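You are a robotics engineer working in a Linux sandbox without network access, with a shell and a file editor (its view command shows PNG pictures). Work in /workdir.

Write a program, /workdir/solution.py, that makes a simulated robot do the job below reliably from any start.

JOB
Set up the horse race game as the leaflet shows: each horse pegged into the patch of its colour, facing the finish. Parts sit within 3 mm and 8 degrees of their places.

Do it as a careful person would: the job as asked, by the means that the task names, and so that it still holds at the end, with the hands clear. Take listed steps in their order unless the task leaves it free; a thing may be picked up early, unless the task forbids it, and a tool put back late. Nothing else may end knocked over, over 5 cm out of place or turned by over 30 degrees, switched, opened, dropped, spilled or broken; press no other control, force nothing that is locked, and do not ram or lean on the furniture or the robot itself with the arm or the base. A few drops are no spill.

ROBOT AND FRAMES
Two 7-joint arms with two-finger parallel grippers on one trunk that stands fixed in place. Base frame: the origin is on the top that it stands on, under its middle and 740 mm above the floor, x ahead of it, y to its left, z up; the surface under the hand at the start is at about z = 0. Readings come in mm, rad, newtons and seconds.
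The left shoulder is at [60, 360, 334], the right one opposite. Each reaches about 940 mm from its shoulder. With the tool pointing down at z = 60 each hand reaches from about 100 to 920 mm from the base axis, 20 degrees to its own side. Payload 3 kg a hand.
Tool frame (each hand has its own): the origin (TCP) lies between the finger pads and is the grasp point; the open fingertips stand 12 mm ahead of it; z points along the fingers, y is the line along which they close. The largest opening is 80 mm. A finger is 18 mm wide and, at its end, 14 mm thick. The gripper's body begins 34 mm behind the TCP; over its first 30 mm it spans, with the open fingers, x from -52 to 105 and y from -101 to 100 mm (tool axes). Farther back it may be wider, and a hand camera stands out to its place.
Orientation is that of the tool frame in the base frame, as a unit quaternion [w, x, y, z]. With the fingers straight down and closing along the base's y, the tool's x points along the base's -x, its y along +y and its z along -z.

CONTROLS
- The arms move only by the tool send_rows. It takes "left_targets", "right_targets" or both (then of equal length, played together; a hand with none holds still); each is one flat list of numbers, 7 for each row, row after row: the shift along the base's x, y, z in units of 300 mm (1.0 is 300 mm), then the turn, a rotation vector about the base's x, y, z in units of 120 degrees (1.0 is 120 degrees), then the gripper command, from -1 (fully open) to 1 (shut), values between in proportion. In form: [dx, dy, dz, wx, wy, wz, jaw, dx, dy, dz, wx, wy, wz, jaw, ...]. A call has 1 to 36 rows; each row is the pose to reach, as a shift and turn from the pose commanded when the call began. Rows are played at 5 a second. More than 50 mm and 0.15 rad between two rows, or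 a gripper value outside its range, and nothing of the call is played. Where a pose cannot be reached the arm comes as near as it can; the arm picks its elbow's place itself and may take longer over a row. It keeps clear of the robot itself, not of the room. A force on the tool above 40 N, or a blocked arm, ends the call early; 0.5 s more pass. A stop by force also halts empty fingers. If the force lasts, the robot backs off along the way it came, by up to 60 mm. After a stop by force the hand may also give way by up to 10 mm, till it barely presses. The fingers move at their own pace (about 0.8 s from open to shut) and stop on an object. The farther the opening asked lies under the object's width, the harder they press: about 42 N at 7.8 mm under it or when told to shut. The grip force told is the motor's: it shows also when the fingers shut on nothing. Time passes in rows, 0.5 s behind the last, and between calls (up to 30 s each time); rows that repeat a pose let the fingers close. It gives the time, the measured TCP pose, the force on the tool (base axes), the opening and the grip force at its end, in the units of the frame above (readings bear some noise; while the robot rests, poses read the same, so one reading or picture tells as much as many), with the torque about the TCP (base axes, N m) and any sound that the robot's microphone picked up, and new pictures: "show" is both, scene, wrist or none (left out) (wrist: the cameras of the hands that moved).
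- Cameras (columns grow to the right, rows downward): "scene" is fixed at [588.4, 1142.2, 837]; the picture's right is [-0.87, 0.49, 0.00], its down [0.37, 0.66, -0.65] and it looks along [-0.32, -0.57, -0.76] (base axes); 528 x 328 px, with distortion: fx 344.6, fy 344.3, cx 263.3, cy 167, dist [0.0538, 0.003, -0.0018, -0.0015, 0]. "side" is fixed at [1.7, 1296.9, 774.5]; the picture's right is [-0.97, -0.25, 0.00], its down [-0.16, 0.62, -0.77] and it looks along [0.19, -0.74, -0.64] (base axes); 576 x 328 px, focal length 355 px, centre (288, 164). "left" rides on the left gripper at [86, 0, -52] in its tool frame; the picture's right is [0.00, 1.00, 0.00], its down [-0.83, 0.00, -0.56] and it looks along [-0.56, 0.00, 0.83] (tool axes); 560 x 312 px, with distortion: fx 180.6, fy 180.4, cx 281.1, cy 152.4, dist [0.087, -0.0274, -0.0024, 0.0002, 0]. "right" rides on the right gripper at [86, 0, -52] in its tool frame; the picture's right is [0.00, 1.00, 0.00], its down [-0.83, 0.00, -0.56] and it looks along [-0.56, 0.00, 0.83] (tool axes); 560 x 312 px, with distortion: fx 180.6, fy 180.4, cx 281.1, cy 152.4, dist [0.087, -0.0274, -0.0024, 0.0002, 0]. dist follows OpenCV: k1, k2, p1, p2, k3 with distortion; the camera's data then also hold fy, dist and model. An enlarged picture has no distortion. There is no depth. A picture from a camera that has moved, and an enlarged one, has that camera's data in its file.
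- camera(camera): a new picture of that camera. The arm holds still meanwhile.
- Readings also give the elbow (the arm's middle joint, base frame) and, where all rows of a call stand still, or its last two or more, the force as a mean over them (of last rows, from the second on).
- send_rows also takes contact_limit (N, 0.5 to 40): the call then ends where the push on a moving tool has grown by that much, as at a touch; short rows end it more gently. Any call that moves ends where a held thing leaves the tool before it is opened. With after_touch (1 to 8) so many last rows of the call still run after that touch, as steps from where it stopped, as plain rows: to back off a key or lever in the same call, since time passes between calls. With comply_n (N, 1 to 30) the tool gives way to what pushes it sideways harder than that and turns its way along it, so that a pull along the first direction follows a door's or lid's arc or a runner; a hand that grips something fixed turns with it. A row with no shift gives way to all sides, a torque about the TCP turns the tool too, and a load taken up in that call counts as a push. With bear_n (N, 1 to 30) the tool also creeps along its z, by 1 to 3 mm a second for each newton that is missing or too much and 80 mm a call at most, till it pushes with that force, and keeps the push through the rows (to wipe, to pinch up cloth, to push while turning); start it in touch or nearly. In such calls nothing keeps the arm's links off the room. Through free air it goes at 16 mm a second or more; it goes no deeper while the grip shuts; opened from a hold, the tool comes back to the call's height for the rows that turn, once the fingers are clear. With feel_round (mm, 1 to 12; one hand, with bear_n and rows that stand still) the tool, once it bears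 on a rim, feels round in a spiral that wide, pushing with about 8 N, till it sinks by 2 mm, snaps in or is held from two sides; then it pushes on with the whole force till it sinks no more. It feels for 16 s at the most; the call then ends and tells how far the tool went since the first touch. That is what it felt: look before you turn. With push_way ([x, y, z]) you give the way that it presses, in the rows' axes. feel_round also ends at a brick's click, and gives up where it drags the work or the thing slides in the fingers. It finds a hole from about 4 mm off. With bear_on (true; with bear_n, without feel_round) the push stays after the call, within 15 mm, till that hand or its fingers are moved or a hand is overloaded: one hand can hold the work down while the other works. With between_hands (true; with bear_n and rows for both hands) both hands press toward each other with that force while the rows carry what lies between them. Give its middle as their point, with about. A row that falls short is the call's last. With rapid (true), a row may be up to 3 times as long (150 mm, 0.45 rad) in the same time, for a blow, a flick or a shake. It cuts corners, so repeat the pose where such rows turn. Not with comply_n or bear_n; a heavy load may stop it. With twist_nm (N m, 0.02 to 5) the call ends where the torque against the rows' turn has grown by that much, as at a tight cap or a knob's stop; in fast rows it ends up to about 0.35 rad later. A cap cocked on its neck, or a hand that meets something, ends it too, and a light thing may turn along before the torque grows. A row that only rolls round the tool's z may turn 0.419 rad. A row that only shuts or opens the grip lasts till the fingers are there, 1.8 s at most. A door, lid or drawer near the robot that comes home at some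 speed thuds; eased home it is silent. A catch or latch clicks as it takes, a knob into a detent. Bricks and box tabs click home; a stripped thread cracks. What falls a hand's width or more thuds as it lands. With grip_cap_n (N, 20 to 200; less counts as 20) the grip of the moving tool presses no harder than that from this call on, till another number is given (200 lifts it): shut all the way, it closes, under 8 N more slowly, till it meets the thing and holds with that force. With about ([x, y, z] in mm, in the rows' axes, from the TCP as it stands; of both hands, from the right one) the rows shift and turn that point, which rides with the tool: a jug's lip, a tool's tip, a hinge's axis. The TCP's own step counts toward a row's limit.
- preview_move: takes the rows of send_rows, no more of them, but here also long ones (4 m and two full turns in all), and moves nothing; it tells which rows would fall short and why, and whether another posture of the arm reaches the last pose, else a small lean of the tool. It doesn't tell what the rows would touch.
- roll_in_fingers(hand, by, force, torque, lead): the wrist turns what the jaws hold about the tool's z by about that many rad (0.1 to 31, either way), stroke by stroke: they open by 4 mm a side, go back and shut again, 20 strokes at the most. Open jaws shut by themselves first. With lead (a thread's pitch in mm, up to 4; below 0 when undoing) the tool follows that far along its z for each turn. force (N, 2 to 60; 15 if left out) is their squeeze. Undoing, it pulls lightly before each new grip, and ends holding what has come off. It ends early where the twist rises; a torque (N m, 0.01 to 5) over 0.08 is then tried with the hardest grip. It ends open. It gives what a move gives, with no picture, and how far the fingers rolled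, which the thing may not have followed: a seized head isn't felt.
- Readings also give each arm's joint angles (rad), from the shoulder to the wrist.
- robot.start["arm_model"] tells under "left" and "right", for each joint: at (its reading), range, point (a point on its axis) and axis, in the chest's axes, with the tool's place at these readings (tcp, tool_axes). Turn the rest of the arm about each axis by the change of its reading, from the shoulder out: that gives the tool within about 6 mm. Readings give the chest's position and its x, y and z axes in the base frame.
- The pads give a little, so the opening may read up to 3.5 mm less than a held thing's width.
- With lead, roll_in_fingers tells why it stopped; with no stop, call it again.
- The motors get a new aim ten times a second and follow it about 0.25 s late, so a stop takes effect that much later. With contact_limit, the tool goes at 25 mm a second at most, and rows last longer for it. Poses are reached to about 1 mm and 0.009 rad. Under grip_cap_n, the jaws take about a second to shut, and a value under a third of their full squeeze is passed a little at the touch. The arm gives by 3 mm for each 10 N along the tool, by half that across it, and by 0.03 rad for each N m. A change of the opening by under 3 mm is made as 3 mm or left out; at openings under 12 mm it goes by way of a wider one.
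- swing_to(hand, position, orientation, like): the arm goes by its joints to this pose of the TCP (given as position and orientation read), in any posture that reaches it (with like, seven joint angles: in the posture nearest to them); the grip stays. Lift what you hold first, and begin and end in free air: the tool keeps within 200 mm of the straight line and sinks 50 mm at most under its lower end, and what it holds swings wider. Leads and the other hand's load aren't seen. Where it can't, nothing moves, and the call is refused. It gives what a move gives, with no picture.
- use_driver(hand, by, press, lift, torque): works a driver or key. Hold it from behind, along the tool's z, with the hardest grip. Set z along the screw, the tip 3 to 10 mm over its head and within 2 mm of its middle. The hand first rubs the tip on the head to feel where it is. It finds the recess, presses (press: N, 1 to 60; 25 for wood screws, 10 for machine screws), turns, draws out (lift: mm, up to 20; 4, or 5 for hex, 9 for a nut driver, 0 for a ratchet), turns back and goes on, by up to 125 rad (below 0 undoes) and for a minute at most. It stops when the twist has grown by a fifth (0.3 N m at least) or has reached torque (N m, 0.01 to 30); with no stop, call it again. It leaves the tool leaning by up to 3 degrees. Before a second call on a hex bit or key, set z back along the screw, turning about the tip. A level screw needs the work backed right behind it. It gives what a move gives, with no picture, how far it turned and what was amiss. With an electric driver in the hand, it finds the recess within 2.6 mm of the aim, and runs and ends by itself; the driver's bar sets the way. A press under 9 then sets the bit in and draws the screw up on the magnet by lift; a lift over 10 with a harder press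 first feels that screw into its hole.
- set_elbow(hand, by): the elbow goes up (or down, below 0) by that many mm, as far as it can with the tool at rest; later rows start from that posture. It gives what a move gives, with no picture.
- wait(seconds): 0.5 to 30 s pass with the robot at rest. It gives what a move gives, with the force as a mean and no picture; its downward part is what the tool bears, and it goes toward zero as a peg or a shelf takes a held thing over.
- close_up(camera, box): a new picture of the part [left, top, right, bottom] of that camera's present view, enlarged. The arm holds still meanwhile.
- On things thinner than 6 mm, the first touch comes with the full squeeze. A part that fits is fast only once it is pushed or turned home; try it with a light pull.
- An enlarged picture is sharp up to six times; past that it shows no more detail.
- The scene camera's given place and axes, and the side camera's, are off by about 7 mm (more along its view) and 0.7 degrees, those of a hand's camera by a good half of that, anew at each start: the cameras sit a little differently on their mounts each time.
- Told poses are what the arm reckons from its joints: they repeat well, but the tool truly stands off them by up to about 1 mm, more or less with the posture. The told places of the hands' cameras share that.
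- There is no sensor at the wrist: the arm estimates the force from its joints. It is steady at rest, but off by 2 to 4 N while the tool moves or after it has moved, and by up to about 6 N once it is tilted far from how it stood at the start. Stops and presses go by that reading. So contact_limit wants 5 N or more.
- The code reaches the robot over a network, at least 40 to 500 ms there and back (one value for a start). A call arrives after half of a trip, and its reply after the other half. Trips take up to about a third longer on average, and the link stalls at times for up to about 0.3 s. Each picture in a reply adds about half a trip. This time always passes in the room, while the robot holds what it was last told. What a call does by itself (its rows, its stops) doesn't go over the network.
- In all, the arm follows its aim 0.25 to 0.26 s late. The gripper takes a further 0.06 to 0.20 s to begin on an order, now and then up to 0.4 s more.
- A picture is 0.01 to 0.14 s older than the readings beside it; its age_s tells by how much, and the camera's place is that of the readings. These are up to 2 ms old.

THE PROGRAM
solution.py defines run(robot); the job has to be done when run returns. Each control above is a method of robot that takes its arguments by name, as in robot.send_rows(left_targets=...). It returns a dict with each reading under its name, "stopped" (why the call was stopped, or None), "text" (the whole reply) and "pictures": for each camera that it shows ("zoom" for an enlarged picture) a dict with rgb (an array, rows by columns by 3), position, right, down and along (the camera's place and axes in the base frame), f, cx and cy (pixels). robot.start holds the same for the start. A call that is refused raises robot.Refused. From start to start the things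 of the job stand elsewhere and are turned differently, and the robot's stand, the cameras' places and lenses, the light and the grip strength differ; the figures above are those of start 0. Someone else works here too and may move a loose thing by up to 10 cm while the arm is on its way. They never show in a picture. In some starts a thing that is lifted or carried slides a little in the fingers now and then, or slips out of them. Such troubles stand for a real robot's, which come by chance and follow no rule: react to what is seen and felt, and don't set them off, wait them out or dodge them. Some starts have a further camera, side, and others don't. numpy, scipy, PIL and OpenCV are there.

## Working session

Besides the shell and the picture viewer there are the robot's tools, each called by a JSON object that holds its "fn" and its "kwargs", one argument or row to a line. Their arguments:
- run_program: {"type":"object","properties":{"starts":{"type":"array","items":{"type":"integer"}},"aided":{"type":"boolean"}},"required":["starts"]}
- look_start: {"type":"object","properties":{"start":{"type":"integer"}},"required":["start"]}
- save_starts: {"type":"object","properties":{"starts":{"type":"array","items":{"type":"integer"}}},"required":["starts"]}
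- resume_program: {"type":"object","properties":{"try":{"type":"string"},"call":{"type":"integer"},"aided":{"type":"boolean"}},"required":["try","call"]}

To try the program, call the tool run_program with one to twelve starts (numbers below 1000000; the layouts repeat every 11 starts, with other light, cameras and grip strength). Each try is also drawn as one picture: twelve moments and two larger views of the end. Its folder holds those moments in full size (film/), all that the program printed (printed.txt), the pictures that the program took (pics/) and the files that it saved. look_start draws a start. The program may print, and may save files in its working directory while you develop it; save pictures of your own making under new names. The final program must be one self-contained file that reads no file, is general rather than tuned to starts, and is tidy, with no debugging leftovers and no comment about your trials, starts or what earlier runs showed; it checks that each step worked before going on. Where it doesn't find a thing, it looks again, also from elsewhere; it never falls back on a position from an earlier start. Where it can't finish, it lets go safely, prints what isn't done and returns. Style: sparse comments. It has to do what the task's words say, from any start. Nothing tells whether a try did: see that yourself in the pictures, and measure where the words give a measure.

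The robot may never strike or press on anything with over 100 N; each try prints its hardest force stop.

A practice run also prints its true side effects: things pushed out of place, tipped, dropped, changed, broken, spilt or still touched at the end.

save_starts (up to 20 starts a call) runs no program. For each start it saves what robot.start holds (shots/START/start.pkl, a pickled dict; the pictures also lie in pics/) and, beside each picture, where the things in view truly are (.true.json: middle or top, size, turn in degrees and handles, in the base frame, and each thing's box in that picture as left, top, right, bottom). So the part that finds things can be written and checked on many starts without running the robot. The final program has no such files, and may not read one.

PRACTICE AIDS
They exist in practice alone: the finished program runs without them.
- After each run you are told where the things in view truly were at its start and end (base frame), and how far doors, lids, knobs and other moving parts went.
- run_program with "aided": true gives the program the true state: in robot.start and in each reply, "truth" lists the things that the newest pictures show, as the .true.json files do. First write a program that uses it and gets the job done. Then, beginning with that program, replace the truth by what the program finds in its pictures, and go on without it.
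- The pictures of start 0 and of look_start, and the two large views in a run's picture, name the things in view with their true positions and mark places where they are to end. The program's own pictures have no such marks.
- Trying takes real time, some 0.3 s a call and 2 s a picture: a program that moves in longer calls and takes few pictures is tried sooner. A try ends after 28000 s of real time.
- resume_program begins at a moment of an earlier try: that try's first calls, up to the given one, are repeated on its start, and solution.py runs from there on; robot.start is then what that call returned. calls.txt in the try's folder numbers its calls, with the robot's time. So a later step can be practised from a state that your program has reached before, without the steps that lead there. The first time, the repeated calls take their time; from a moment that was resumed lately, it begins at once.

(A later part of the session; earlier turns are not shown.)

View /workdir/dev/m_scene.png

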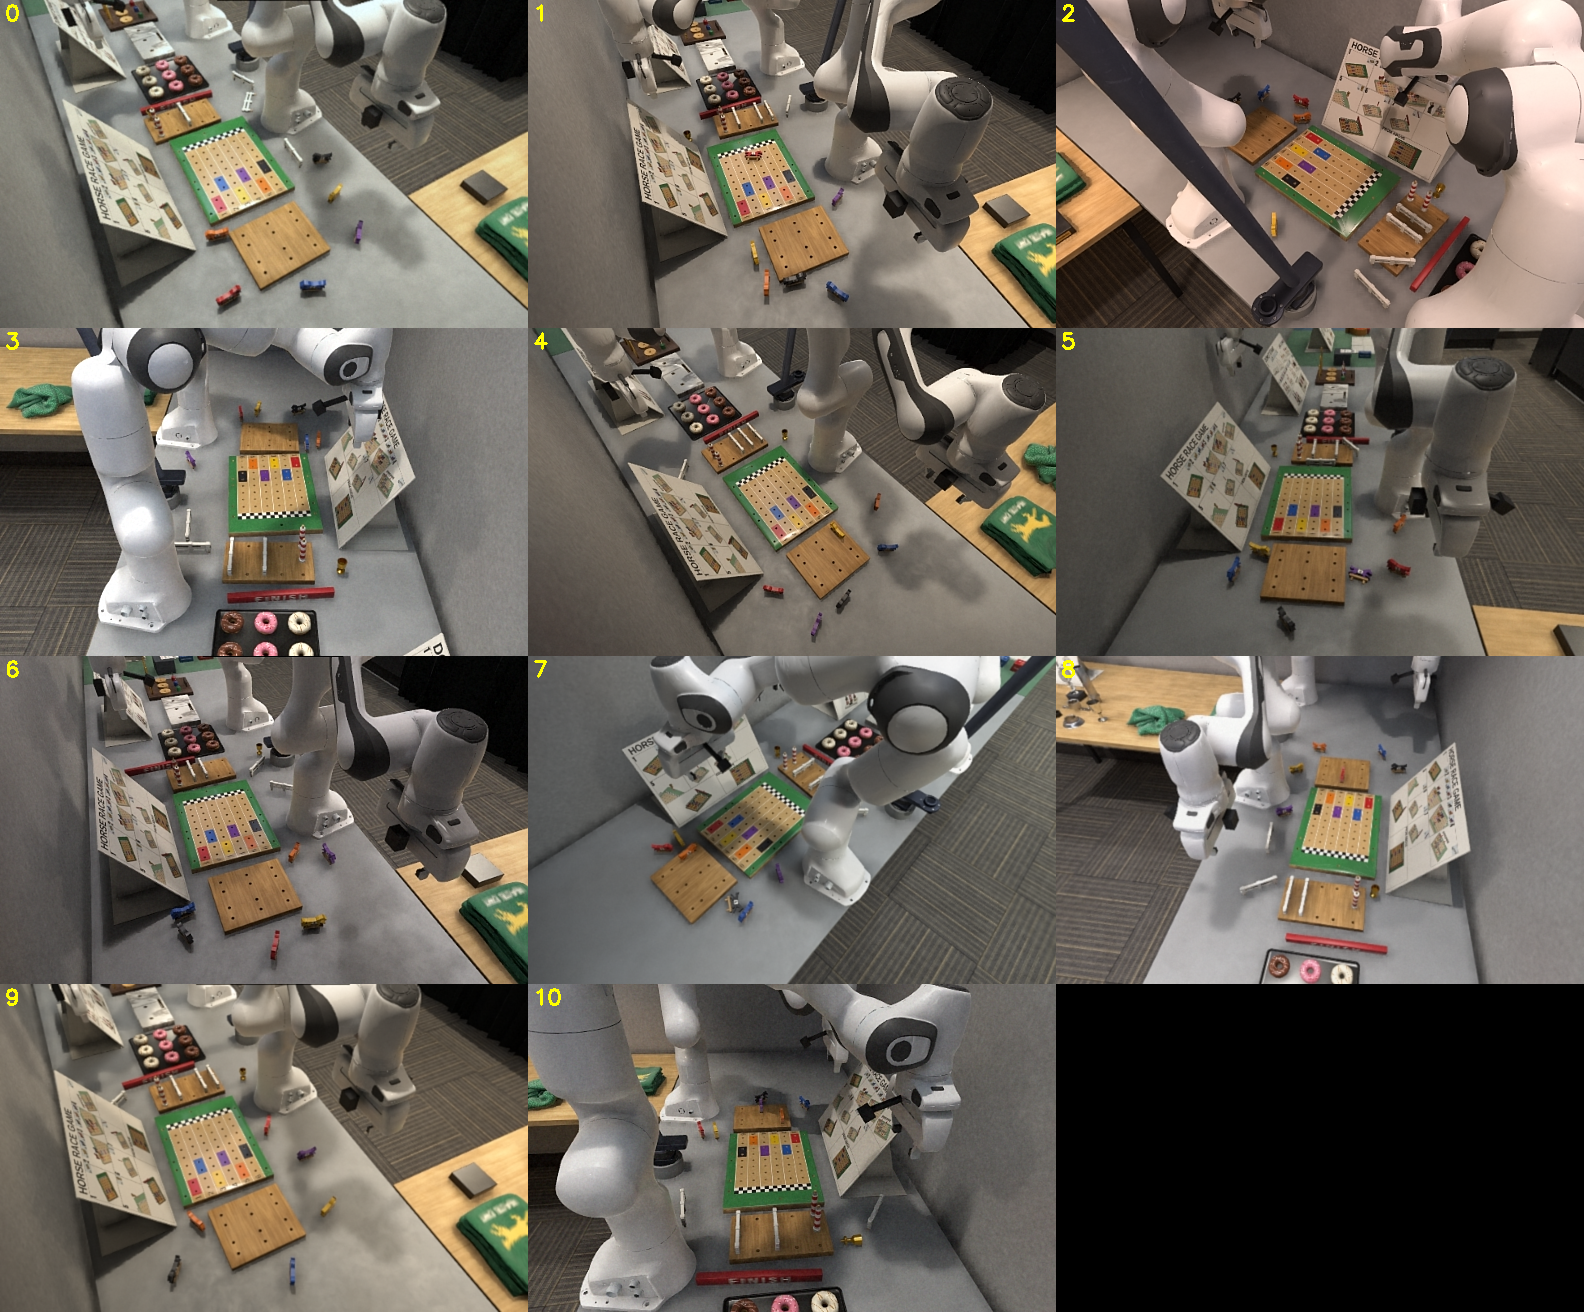

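```bash
cd /workdir; cat > solution.py <<'E'
import numpy as np, pickle
def run(robot):
    r=robot.close_up(camera="scene", box=[270,30,430,190])
    print(r["text"]); print({k:(v.shape if k=='rgb' else v) for k,v in r["pictures"]["zoom"].items()})
    r=robot.close_up(camera="side", box=[0,0,576,328])
    r=robot.close_up(camera="scene", box=[250,120,370,240])
    r=robot.close_up(camera="left", box=[100,100,460,312])
    r=robot.close_up(camera="right", box=[280,50,560,312])
    print(r["text"]); print({k:(v.shape if k=='rgb' else v) for k,v in r["pictures"]["zoom"].items()})
E
```

```text
(no output)
```

{"fn": "run_program", "kwargs": {
  "starts": [2],
  "aided": true
}}

```text
start 2: the program ran to its end; ended at 1 s after 5 calls; force stops 0; side effects: none; picture: runs/003_start2/film.png
truly, at the start (base frame, mm): race track board middle [335.0, 180.0, 11.0], turned -90.0 degrees; red horse middle [531.0, 466.0, 25.0], turned -77.0 degrees; blue horse middle [476.0, 602.0, 25.0], turned -172.0 degrees; yellow horse middle [100.0, 173.0, 25.0], turned -136.0 degrees; purple horse middle [111.0, 570.0, 25.0], turned 3.0 degrees; orange horse middle [469.0, 404.0, 25.0], turned -43.0 degrees; black horse middle [378.0, 653.0, 25.0], turned -178.0 degrees; white fence middle [217.0, -130.0, 30.0], turned -54.0 degrees; white fence middle [129.0, -130.0, 20.0], turned -99.0 degrees; white fence middle [316.0, -101.0, 30.0], turned -94.0 degrees; white fence middle [361.0, -104.0, 30.0], turned -94.0 degrees; striped post middle [419.0, -60.0, 58.0], turned -94.0 degrees; striped post middle [416.0, -108.0, 58.0], turned -94.0 degrees; little gold cup middle [501.0, -107.0, 12.0], turned 93.0 degrees; finish beam middle [332.0, -210.0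, 13.0], turned -92.0 degrees; race game leaflet middle [608.0, 142.0, 133.0], turned -88.0 degrees
truly, at the end (base frame, mm): race track board middle [335.0, 180.0, 11.0], turned -90.0 degrees; red horse middle [531.0, 466.0, 25.0], turned -77.0 degrees; blue horse middle [476.0, 602.0, 25.0], turned -172.0 degrees; yellow horse middle [100.0, 173.0, 25.0], turned -136.0 degrees; purple horse middle [111.0, 570.0, 25.0], turned 3.0 degrees; orange horse middle [469.0, 404.0, 25.0], turned -43.0 degrees; black horse middle [378.0, 653.0, 25.0], turned -178.0 degrees; white fence middle [217.0, -130.0, 30.0], turned -54.0 degrees; white fence middle [129.0, -130.0, 20.0], turned -99.0 degrees; white fence middle [316.0, -101.0, 30.0], turned -94.0 degrees; white fence middle [361.0, -104.0, 30.0], turned -94.0 degrees; striped post middle [419.0, -60.0, 58.0], turned -94.0 degrees; striped post middle [416.0, -108.0, 58.0], turned -94.0 degrees; little gold cup middle [501.0, -107.0, 12.0], turned 93.0 degrees; finish beam middle [332.0, -210.0, 13.0], turned -92.0 degrees; race game leaflet middle [608.0, 142.0, 133.0], turned -88.0 degrees
2.07 times; it has an f, cx and cy of its own
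{'position': array([-225.2, -280.6,  919.6]), 'right': array([ 0.6577, -0.7533,  0.    ]), 'down': array([-0.5769, -0.5037, -0.643 ]), 'along': array([ 0.4844,  0.4229, -0.7659]), 'f': 775.1, 'cx': 86.3, 'cy': 280.6, 'age_s': 0.072, 'rgb': (328, 528, 3)}
1.19 times; it has an f, cx and cy of its own
{'position': array([443. ,  38.6, 312.1]), 'right': array([-2.e-03,  1.e+00,  1.e-04]), 'down': array([0.8271, 0.0016, 0.5621]), 'along': array([ 0.5621,  0.0012, -0.8271]), 'f': 214.5, 'cx': 199.2, 'cy': 118.3, 'age_s': 0.034, 'rgb': (312, 560, 3)}
```

```bash
cd /workdir; ls -R runs/003_start2; cat runs/003_start2/calls.txt; cat runs/003_start2/printed.txt
```

```text
runs/003_start2:
calls.txt
film
film.png
pics
printed.txt
solution.py

runs/003_start2/film:
00_0s.png
01_0s.png
02_0s.png
03_0s.png
04_0s.png
05_0s.png
06_1s.png
07_1s.png
08_1s.png
09_1s.png
10_1s.png
11_1s.png

runs/003_start2/pics:
000_left.json
000_left.png
000_right.json
000_right.png
000_scene.json
000_scene.png
000_side.json
000_side.png
001_zoom.json
001_zoom.png
002_zoom.json
002_zoom.png
003_zoom.json
003_zoom.png
004_zoom.json
004_zoom.png
005_zoom.json
005_zoom.png
1 0.1 s close_up
2 0.3 s close_up
3 0.5 s close_up
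4 0.7 s close_up
5 0.8 s close_up
2.07 times; it has an f, cx and cy of its own
{'position': array([-225.2, -280.6,  919.6]), 'right': array([ 0.6577, -0.7533,  0.    ]), 'down': array([-0.5769, -0.5037, -0.643 ]), 'along': array([ 0.4844,  0.4229, -0.7659]), 'f': 775.1, 'cx': 86.3, 'cy': 280.6, 'age_s': 0.072, 'rgb': (328, 528, 3)}
1.19 times; it has an f, cx and cy of its own
{'position': array([443. ,  38.6, 312.1]), 'right': array([-2.e-03,  1.e+00,  1.e-04]), 'down': array([0.8271, 0.0016, 0.5621]), 'along': array([ 0.5621,  0.0012, -0.8271]), 'f': 214.5, 'cx': 199.2, 'cy': 118.3, 'age_s': 0.034, 'rgb': (312, 560, 3)}
```

View /workdir/runs/003_start2/film.png

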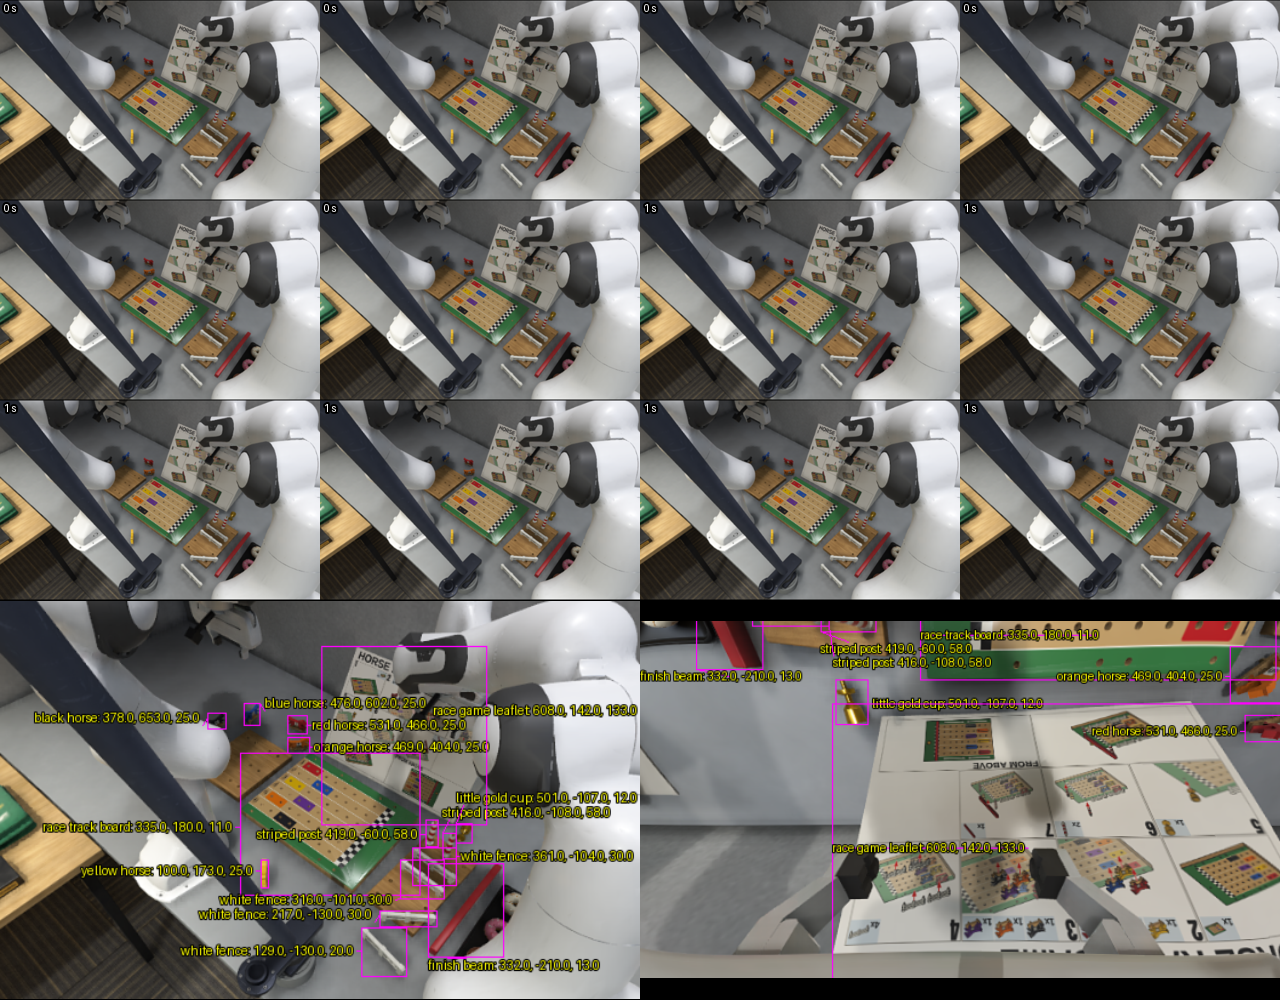

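```bash
cd /workdir; cat > dev/base.py <<'E'
import numpy as np, pickle, cv2
from scipy.spatial.transform import Rotation as Rot

def qmat(q): return Rot.from_quat([q[1],q[2],q[3],q[0]]).as_matrix()
def matq(R):
    q=Rot.from_matrix(R).as_quat(); return [float(q[3]),float(q[0]),float(q[1]),float(q[2])]
def rz(a): return Rot.from_euler('z',a,degrees=True).as_matrix()
def ry(a): return Rot.from_euler('y',a,degrees=True).as_matrix()
def rx(a): return Rot.from_euler('x',a,degrees=True).as_matrix()
DOWN=np.diag([-1.,1.,-1.])
class Arm:
    def __init__(s,robot,side):
        s.robot=robot; s.side=side; s.jaw=-1.; s.take(robot.start)
    def take(s,r):
        s.r=r; s.p=np.array(r[s.side+'_position'],float); s.R=qmat(r[s.side+'_orientation']); return r
    def rows(s,p,R,jaw,step=45,turn=0.14,hold=0):
        d=np.array(p,float)-s.p; w=Rot.from_matrix(R@s.R.T).as_rotvec()
        n=max(1,int(np.ceil(max(np.linalg.norm(d)/step,np.linalg.norm(w)/turn))))
        rows=[list(d*k/n/300)+list(w*k/n/np.radians(120))+[jaw] for k in range(1,n+1)]
        return rows+[rows[-1]]*hold
    def go(s,p=None,R=None,width=None,step=45,hold=0,**kw):
        p=s.p if p is None else p; R=s.R if R is None else R
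        if width is not None: s.jaw=float(np.clip(1-width/40,-1,1))
        while True:
            rows=s.rows(p,R,s.jaw,step,hold=hold)
            r=s.take(s.robot.send_rows(**{s.side+'_targets':[float(v) for row in rows[:36] for v in row]},**kw))
            if len(rows)<=36 or r['stopped']: return r
    def zoom(s,box): return s.robot.close_up(camera=s.side,box=[float(b) for b in box])['pictures']['zoom']
def project(c,P):
    d=np.atleast_2d(P)-c['position']; z=d@c['along']; x=d@c['right']/z; y=d@c['down']/z
    if c.get('dist') is not None:
        k1,k2,p1,p2,k3=c['dist']; r2=x*x+y*y; g=1+r2*(k1+r2*(k2+r2*k3))
        x,y=x*g+2*p1*x*y+p2*(r2+2*x*x),y*g+p1*(r2+2*y*y)+2*p2*x*y
    return np.stack([c['f']*x+c['cx'],c.get('fy',c['f'])*y+c['cy']],-1)
E
cat > dev/e1.py <<'E'
def run(robot):
    a=Arm(robot,'right')
    l=Arm(robot,'left')
    r=a.go([400,140,330],DOWN)
    print(r['text'])
    r=a.go([400,140,300],ry(-25)@DOWN,show='wrist')
    print(r['text'])
    c=r['pictures']['right']
    for x0,y0,x1,y1 in [(150,60,410,230),(150,60,290,140),(270,60,410,140),(150,110,290,190),(270,110,410,190),(150,160,290,240),(270,160,410,240)]:
        a.zoom([x0,y0,x1,y1])
E
cat dev/base.py dev/e1.py > solution.py
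```

```text
(no output)
```

{"fn": "run_program", "kwargs": {
  "starts": [2],
  "aided": true
}}

```text
start 2: the program ran to its end; ended at 5 s after 9 calls; force stops 0; side effects: none; picture: runs/004_start2/film.png
truly, at the start (base frame, mm): race track board middle [335.0, 180.0, 11.0], turned -90.0 degrees; red horse middle [531.0, 466.0, 25.0], turned -77.0 degrees; blue horse middle [476.0, 602.0, 25.0], turned -172.0 degrees; yellow horse middle [100.0, 173.0, 25.0], turned -136.0 degrees; purple horse middle [111.0, 570.0, 25.0], turned 3.0 degrees; orange horse middle [469.0, 404.0, 25.0], turned -43.0 degrees; black horse middle [378.0, 653.0, 25.0], turned -178.0 degrees; white fence middle [217.0, -130.0, 30.0], turned -54.0 degrees; white fence middle [129.0, -130.0, 20.0], turned -99.0 degrees; white fence middle [316.0, -101.0, 30.0], turned -94.0 degrees; white fence middle [361.0, -104.0, 30.0], turned -94.0 degrees; striped post middle [419.0, -60.0, 58.0], turned -94.0 degrees; striped post middle [416.0, -108.0, 58.0], turned -94.0 degrees; little gold cup middle [501.0, -107.0, 12.0], turned 93.0 degrees; finish beam middle [332.0, -210.0, 13.0], turned -92.0 degrees; race game leaflet middle [608.0, 142.0, 133.0], turned -88.0 degrees
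truly, at the end (base frame, mm): race track board middle [335.0, 180.0, 11.0], turned -90.0 degrees; red horse middle [531.0, 466.0, 25.0], turned -77.0 degrees; blue horse middle [476.0, 602.0, 25.0], turned -172.0 degrees; yellow horse middle [100.0, 173.0, 25.0], turned -136.0 degrees; purple horse middle [111.0, 570.0, 25.0], turned 3.0 degrees; orange horse middle [469.0, 404.0, 25.0], turned -43.0 degrees; black horse middle [378.0, 653.0, 25.0], turned -178.0 degrees; white fence middle [217.0, -130.0, 30.0], turned -54.0 degrees; white fence middle [129.0, -130.0, 20.0], turned -99.0 degrees; white fence middle [316.0, -101.0, 30.0], turned -94.0 degrees; white fence middle [361.0, -104.0, 30.0], turned -94.0 degrees; striped post middle [419.0, -60.0, 58.0], turned -94.0 degrees; striped post middle [416.0, -108.0, 58.0], turned -94.0 degrees; little gold cup middle [501.0, -107.0, 12.0], turned 93.0 degrees; finish beam middle [332.0, -210.0, 13.0], turned -92.0 degrees; race game leaflet middle [608.0, 142.0, 133.0], turned -88.0 degrees
t: 1.6
left_position: [395.4, 545.2, 311.6]
left_orientation: [0.001, -0.001, 1.0, 0.0]
left_force: [-0.3, -0.2, -0.1]
left_ft_torque: [0.12, -0.12, -0.02]
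left_grip_width: 80.1
left_finger_force: 0.1
left_joint angles: [-0.531, -0.485, 0.024, 2.615, 0.014, 1.012, -0.515]
left_elbow: [-3.1, 320.9, 652.0]
right_position: [399.7, 139.5, 330.4]
right_orientation: [0.001, -0.001, 1.0, 0.0]
right_force: [1.4, 1.9, -2.4]
right_ft_torque: [0.05, 0.12, -0.03]
right_grip_width: 80.1
right_finger_force: 0.1
right_joint angles: [0.789, 0.173, 0.197, 1.855, -0.038, 1.117, 0.997]
right_elbow: [143.0, -254.2, 631.1]
right joints allow a turn about the tool's z of: [1.047, -4.712]
chest position: [-0.1, 0.1, 334.0]
chest axes: [[1.0, 0.0, 0.0], [0.0, 1.0, 0.0], [0.0, 0.0, 1.0]]
t: 3.0
left_position: [395.4, 545.1, 311.6]
left_orientation: [0.0, -0.001, 1.0, 0.0]
left_force: [-0.3, -0.1, -0.2]
left_ft_torque: [0.12, -0.12, -0.02]
left_grip_width: 80.1
left_finger_force: 0.1
left_joint angles: [-0.531, -0.485, 0.024, 2.615, 0.014, 1.012, -0.515]
left_elbow: [-3.1, 320.9, 652.0]
right_position: [400.5, 140.3, 300.1]
right_orientation: [0.216, 0.002, 0.977, 0.0]
right_force: [0.4, 2.2, -0.8]
right_ft_torque: [-0.34, -0.06, -0.05]
right_grip_width: 80.1
right_finger_force: 0.1
right_joint angles: [0.881, 0.117, 0.169, 2.077, -0.562, 0.806, 1.417]
right_elbow: [124.1, -260.0, 638.1]
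right joints allow a turn about the tool's z of: [0.524, -5.061]
chest position: [-0.1, 0.1, 334.0]
chest axes: [[1.0, 0.0, 0.0], [0.0, 1.0, 0.0], [0.0, 0.0, 1.0]]
```

```bash
cd /workdir; ls runs/004_start2/pics; cat > dev/grid.py <<'E'
import sys,cv2,numpy as np
out=sys.argv[1]; cols=int(sys.argv[2]); rot=sys.argv[3]=='r'
ims=[cv2.imread(f) for f in sys.argv[4:]]
H=max(i.shape[0] for i in ims); W=max(i.shape[1] for i in ims)
o=[]
for f,i in zip(sys.argv[4:],ims):
    if rot: i=i[::-1,::-1]
    c=np.zeros((H,W,3),np.uint8); c[:i.shape[0],:i.shape[1]]=i
    cv2.putText(c,f.split('/')[-1][:-4],(3,14),0,0.5,(0,255,255),1); o.append(c)
while len(o)%cols: o.append(np.zeros_like(o[0]))
cv2.imwrite(out,np.vstack([np.hstack(o[i:i+cols]) for i in range(0,len(o),cols)]))
E
python3 dev/grid.py dev/g.png 2 r runs/004_start2/pics/00[1-9]*.png
```

```text
000_left.json
000_left.png
000_right.json
000_right.png
000_scene.json
000_scene.png
000_side.json
000_side.png
002_right.json
002_right.png
003_zoom.json
003_zoom.png
004_zoom.json
004_zoom.png
005_zoom.json
005_zoom.png
006_zoom.json
006_zoom.png
007_zoom.json
007_zoom.png
008_zoom.json
008_zoom.png
009_zoom.json
009_zoom.png
```

View /workdir/dev/g.png

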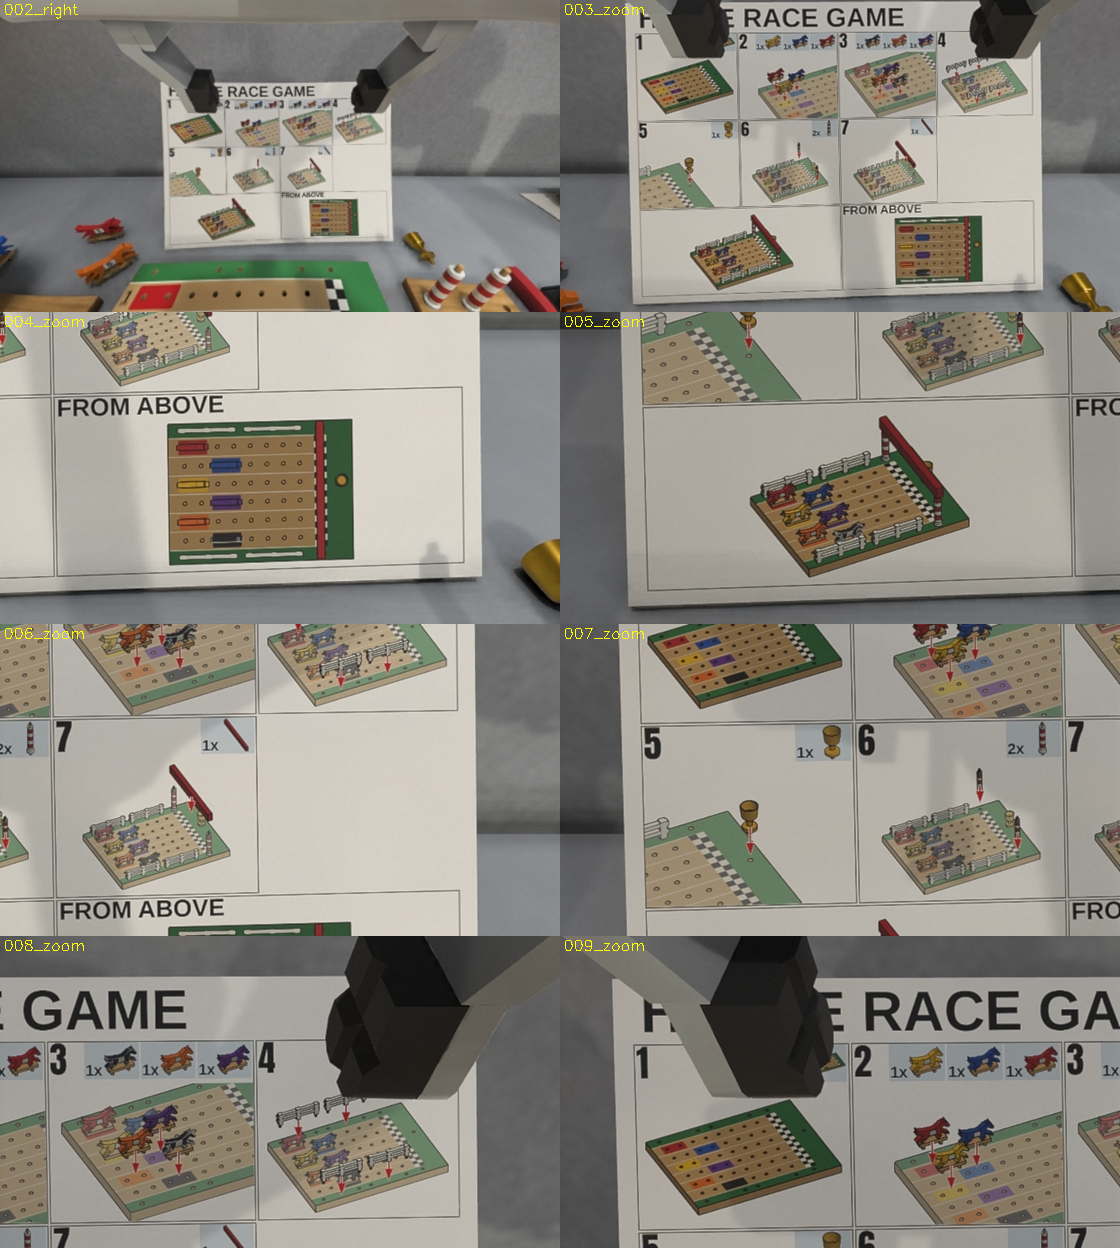

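```bash
cd /workdir; cat >> dev/base.py <<'E'
CAM_T=np.array([86.,0,-52]); CAM_A=np.array([-0.5624,0,0.8268])
def cam_of(arm,c0,p0,R0):
    c=dict(c0); M=arm.R@R0.T
    c['position']=arm.p+M@(c0['position']-p0)
    for k in('right','down','along'): c[k]=M@c0[k]
    return c
class Eye:
    def __init__(s,arm):
        s.arm=arm; st=arm.robot.start; s.c0=st['pictures'][arm.side]; s.p0=np.array(st[arm.side+'_position']); s.R0=qmat(st[arm.side+'_orientation'])
    def cam(s): return cam_of(s.arm,s.c0,s.p0,s.R0)
    def shot(s,P,half):
        c=s.cam(); u,v=project(c,np.array(P,float))[0]; d=(np.array(P)-c['position'])@c['along']
        h=max(26,half*c['f']/d); w=h*560/312
        u=np.clip(u,w,560-w); v=np.clip(v,h,312-h)
        return s.arm.zoom([u-w,v-h,u+w,v+h])
    def view(s,P,dist,az,elev,off=12,**kw):
        # camera looks at P along azimuth az, elev below horizontal; P sits off degrees above the axis
        R=rz(az)@ry(elev+off-55.78)@DOWN
        d=rz(az)@np.array([np.cos(np.radians(elev)),0,-np.sin(np.radians(elev))])
        p=np.array(P)-d*dist-R@CAM_T
        return s.arm.go(p,R,**kw)
E
cat > dev/e2.py <<'E'
def run(robot):
    a=Arm(robot,'right'); l=Arm(robot,'left'); ea=Eye(a); el=Eye(l)
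    l.go([330,560,300]); 
    r=ea.view([335,180,20],330,0,80,off=8,show='wrist'); print(a.p)
    ea.shot([335,180,20],140)
    for x in (265,405):
        for y in (70,180,290): ea.shot([x,y,20],70)
    ea.view([330,-105,30],260,0,70,show='wrist'); print(a.p)
    ea.shot([330,-105,30],120)
    ea.shot([316,-101,30],40); ea.shot([417,-84,60],55); ea.shot([501,-107,12],30); ea.shot([332,-210,13],140)
    ea.view([129,-130,20],230,170-360,55,show='wrist') if False else None
    ea.view([217,-130,30],230,20,55,show='wrist'); print(a.p)
    ea.shot([217,-130,30],40)
    el.view([476,602,25],200,80,45,show='wrist'); print(l.p)
    el.shot([476,602,25],32); el.shot([378,653,25],32)
    el.view([469,404,25],200,40,50,show='wrist'); print(l.p)
    el.shot([469,404,25],32); el.shot([531,466,25],32)
    el.view([469,404,25],200,40,88,show='wrist'); print(l.p)
    el.shot([469,404,25],32); el.shot([531,466,25],32)
    el.view([335,480,10],260,0,80,show='wrist'); print(l.p)
    el.shot([335,480,10],115)
E
cat dev/base.py dev/e2.py > solution.py
```

```text
(no output)
```

{"fn": "run_program", "kwargs": {
  "starts": [2],
  "aided": true
}}

```text
start 2: the program ran to its end; ended at 20 s after 28 calls; force stops 0; side effects: none; picture: runs/005_start2/film.png
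truly, at the start (base frame, mm): race track board middle [335.0, 180.0, 11.0], turned -90.0 degrees; red horse middle [531.0, 466.0, 25.0], turned -77.0 degrees; blue horse middle [476.0, 602.0, 25.0], turned -172.0 degrees; yellow horse middle [100.0, 173.0, 25.0], turned -136.0 degrees; purple horse middle [111.0, 570.0, 25.0], turned 3.0 degrees; orange horse middle [469.0, 404.0, 25.0], turned -43.0 degrees; black horse middle [378.0, 653.0, 25.0], turned -178.0 degrees; white fence middle [217.0, -130.0, 30.0], turned -54.0 degrees; white fence middle [129.0, -130.0, 20.0], turned -99.0 degrees; white fence middle [316.0, -101.0, 30.0], turned -94.0 degrees; white fence middle [361.0, -104.0, 30.0], turned -94.0 degrees; striped post middle [419.0, -60.0, 58.0], turned -94.0 degrees; striped post middle [416.0, -108.0, 58.0], turned -94.0 degrees; little gold cup middle [501.0, -107.0, 12.0], turned 93.0 degrees; finish beam middle [332.0, -210.0, 13.0], turned -92.0 degrees; race game leaflet middle [608.0, 142.0, 133.0], turned -88.0 degrees
truly, at the end (base frame, mm): race track board middle [335.0, 180.0, 11.0], turned -90.0 degrees; red horse middle [531.0, 466.0, 25.0], turned -77.0 degrees; blue horse middle [476.0, 602.0, 25.0], turned -172.0 degrees; yellow horse middle [100.0, 173.0, 25.0], turned -136.0 degrees; purple horse middle [111.0, 570.0, 25.0], turned 3.0 degrees; orange horse middle [469.0, 404.0, 25.0], turned -43.0 degrees; black horse middle [378.0, 653.0, 25.0], turned -178.0 degrees; white fence middle [217.0, -130.0, 30.0], turned -54.0 degrees; white fence middle [129.0, -130.0, 20.0], turned -99.0 degrees; white fence middle [316.0, -101.0, 30.0], turned -94.0 degrees; white fence middle [361.0, -104.0, 30.0], turned -94.0 degrees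; striped post middle [419.0, -60.0, 58.0], turned -94.0 degrees; striped post middle [416.0, -108.0, 58.0], turned -94.0 degrees; little gold cup middle [501.0, -107.0, 12.0], turned 93.0 degrees; finish beam middle [332.0, -210.0, 13.0], turned -92.0 degrees; horse block middle [325.0, 480.0, 10.0], turned -90.0 degrees
[322.  180.1 255. ]
[ 296.  -105.8  189.9]
[ 163.2 -149.3  149.8]
[466.3 546.  112.7]
[431.3 372.5 117.2]
[483.3 416.5 127.6]
[328.9 480.1 173. ]
```

```bash
cd /workdir; ls runs/005_start2/pics/*.png | tail -n +5 | tr '\n' ' '; F=($(ls runs/005_start2/pics/*.png | tail -n +5)); python3 dev/grid.py dev/g1.png 2 r ${F[@]:0:8};  python3 dev/grid.py dev/g2.png 2 r ${F[@]:8:8}; python3 dev/grid.py dev/g3.png 2 r ${F[@]:16:12}
```

```text
runs/005_start2/pics/002_right.png runs/005_start2/pics/003_zoom.png runs/005_start2/pics/004_zoom.png runs/005_start2/pics/005_zoom.png runs/005_start2/pics/006_zoom.png runs/005_start2/pics/007_zoom.png runs/005_start2/pics/008_zoom.png runs/005_start2/pics/009_zoom.png runs/005_start2/pics/010_right.png runs/005_start2/pics/012_zoom.png runs/005_start2/pics/013_zoom.png runs/005_start2/pics/014_zoom.png runs/005_start2/pics/015_zoom.png runs/005_start2/pics/016_zoom.png runs/005_start2/pics/017_right.png runs/005_start2/pics/018_zoom.png runs/005_start2/pics/019_left.png runs/005_start2/pics/021_zoom.png runs/005_start2/pics/022_zoom.png runs/005_start2/pics/023_left.png runs/005_start2/pics/024_zoom.png runs/005_start2/pics/025_zoom.png runs/005_start2/pics/026_left.png runs/005_start2/pics/027_zoom.png runs/005_start2/pics/028_zoom.png runs/005_start2/pics/029_left.png runs/005_start2/pics/031_zoom.png 
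```

View /workdir/dev/g1.png

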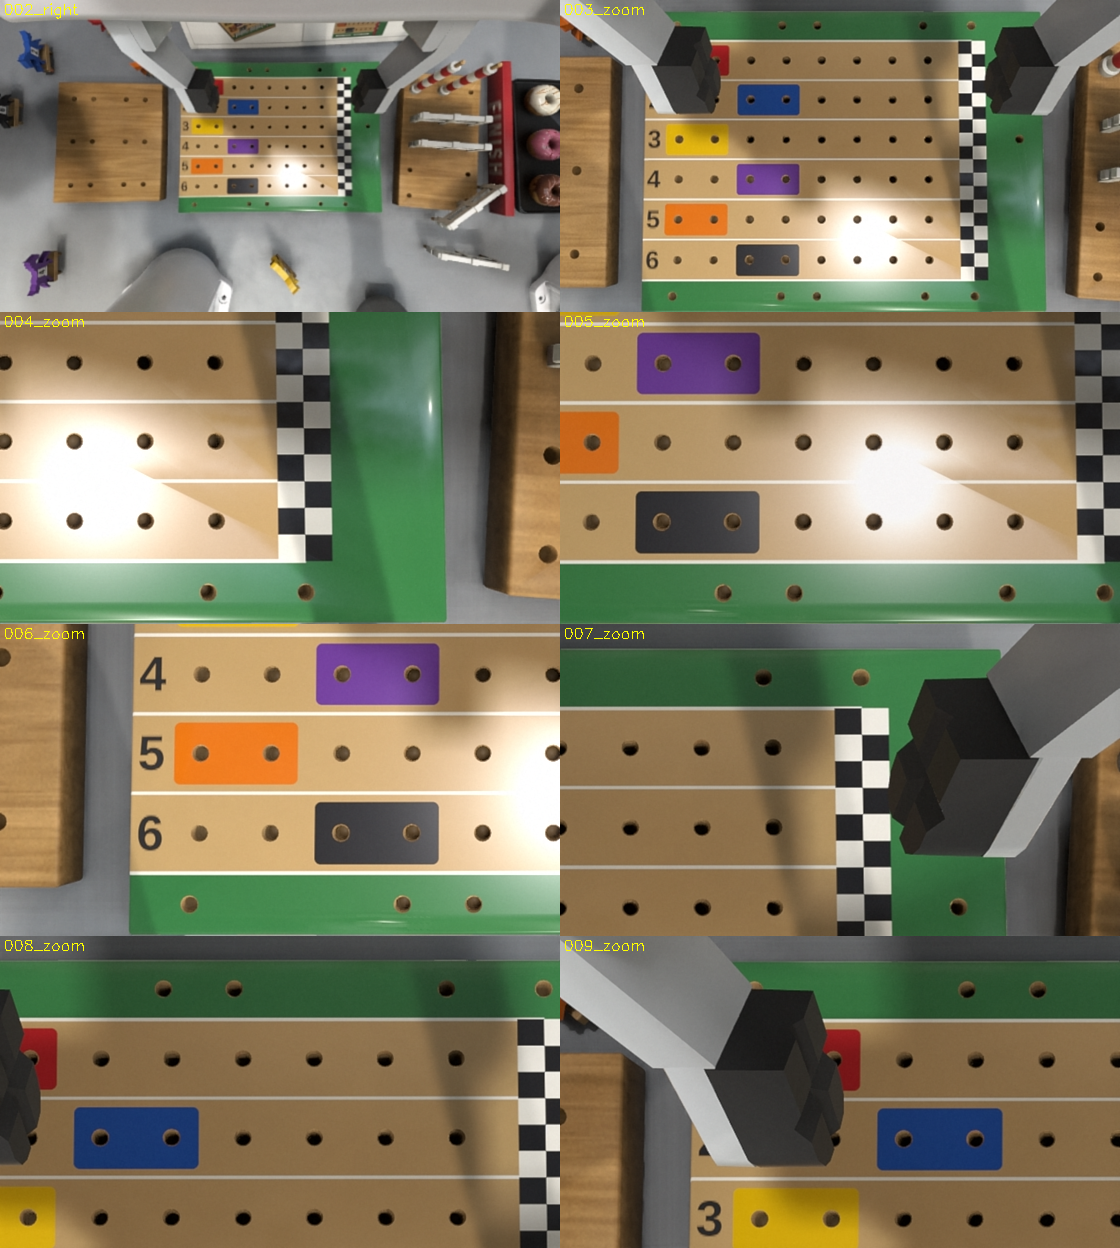

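View /workdir/dev/g2.png

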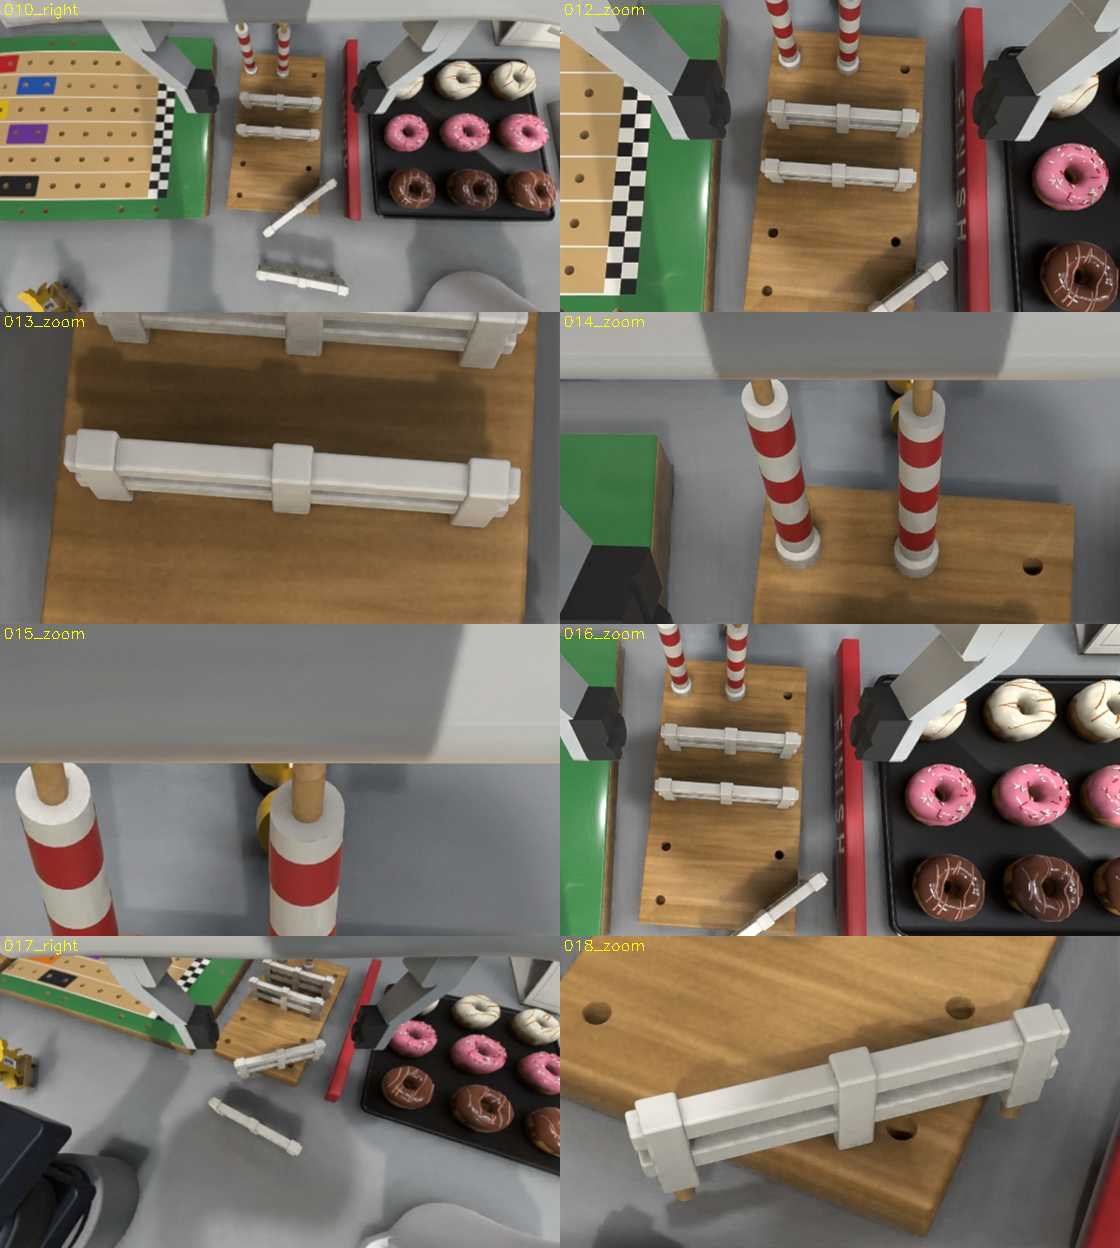

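View /workdir/dev/g3.png

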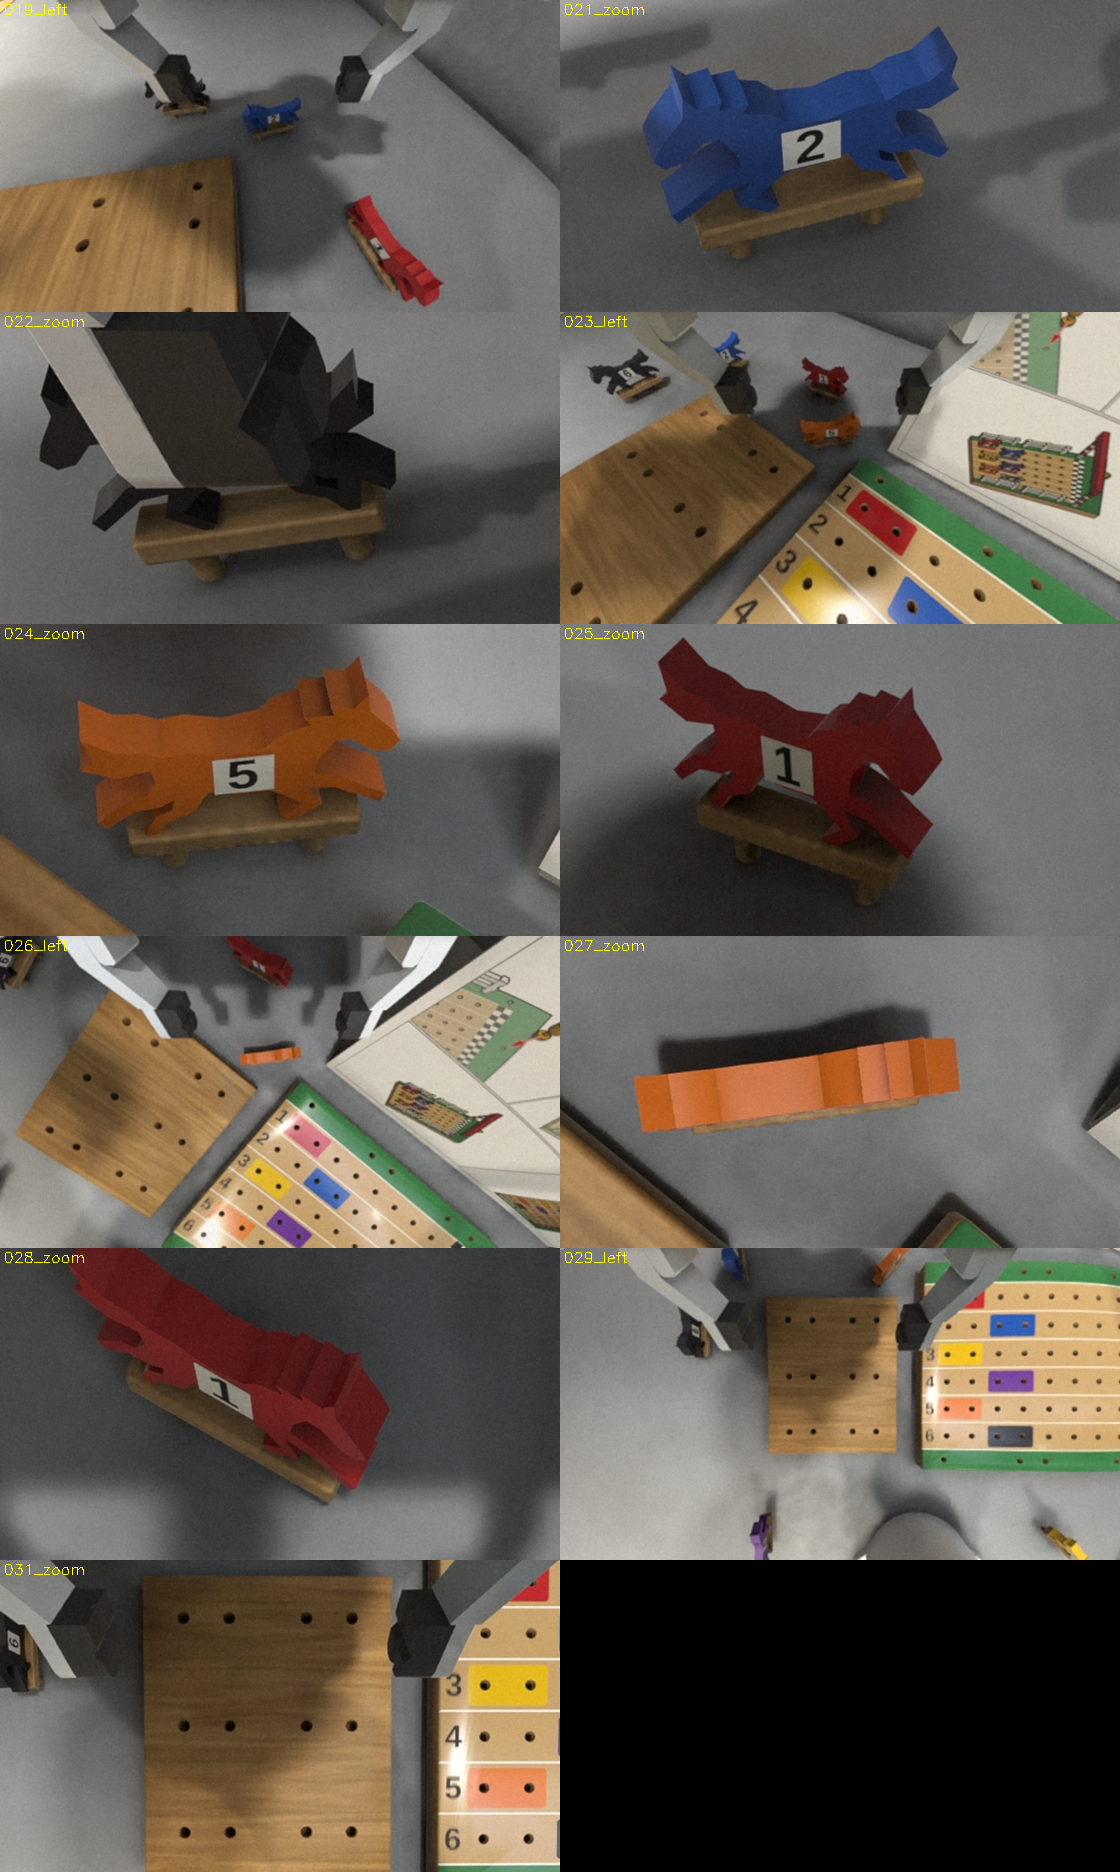

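```bash
cd /workdir; cat > dev/util.py <<'E'
import json,cv2,numpy as np,sys
sys.path.insert(0,'/workdir/dev')
from base import *
def load(path):
    path=path[:-4] if path.endswith('.png') else path
    c=json.load(open(path+'.json'))
    for k in('position','right','down','along','dist'):
        if k in c: c[k]=np.array(c[k],float)
    c['rgb']=cv2.imread(path+'.png')[...,::-1].copy(); return c
def rect(c,o,ex,ey,w,h,s):
    u,v=np.meshgrid((np.arange(int(w*s))+.5)/s-w/2,(np.arange(int(h*s))+.5)/s-h/2)
    P=np.array(o,float)+u[...,None]*np.array(ex,float)+v[...,None]*np.array(ey,float)
    q=project(c,P.reshape(-1,3)).reshape(*u.shape,2).astype(np.float32)
    return cv2.remap(c['rgb'],q[...,0],q[...,1],cv2.INTER_CUBIC)
E
python3 - <<'E'
import sys; sys.path.insert(0,'/workdir/dev')
from util import *
acc=None
for n in (9,8,7,6,5,4):
    c=load(f'/workdir/runs/005_start2/pics/00{n}_zoom')
    im=rect(c,[335,180,22],[0,-1,0],[-1,0,0],400,300,3.5)
    if acc is None: acc=im
    else:
        m=(im.max(2)>0); m=cv2.erode(m.astype(np.uint8),np.ones((7,7)))>0; acc[m]=im[m]
for x in range(-200,201,20):
    cv2.line(acc,(int((x+200)*3.5),0),(int((x+200)*3.5),12),(255,0,0)); cv2.putText(acc,str(x),(int((x+200)*3.5)-12,25),0,.4,(255,255,0))
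for y in range(-140,141,20):
    cv2.line(acc,(0,int((150-y)*3.5)),(12,int((150-y)*3.5)),(255,0,0)); cv2.putText(acc,str(y),(14,int((150-y)*3.5)+4),0,.4,(255,255,0))
cv2.imwrite('/workdir/dev/g.png',acc[...,::-1])
E
cat > dev/e3.py <<'E'
def run(robot):
    a=Arm(robot,'right')
    def carry(p,yaw,z,q,zq,w=40):
        R=rz(yaw)@DOWN
        a.go([p[0],p[1],170],R,w); a.go([p[0],p[1],z],R,w,step=20); r=a.go(width=0,hold=4); print('grip',r['right_grip_width'],r['right_finger_force'],r['right_force'])
        r=a.go([p[0],p[1],z+15],step=5); print(r['right_force'])
        r=a.go([p[0],p[1],170],step=20,show='wrist'); a.go([q[0],q[1],170],step=30); a.go([q[0],q[1],zq+10],step=20); r=a.go([q[0],q[1],zq-3],contact_limit=6); print(r['text'])
        a.go(width=w,hold=3); a.go([q[0],q[1],170],show='wrist')
    carry([129,-130],-99,32,[140,20],32)
    carry([419,-60],0,70,[330,200],82)
    carry([332,-210],-2,16,[330,60],38,w=30)
E
cat dev/base.py dev/e3.py > solution.py
```

```text
(no output)
```

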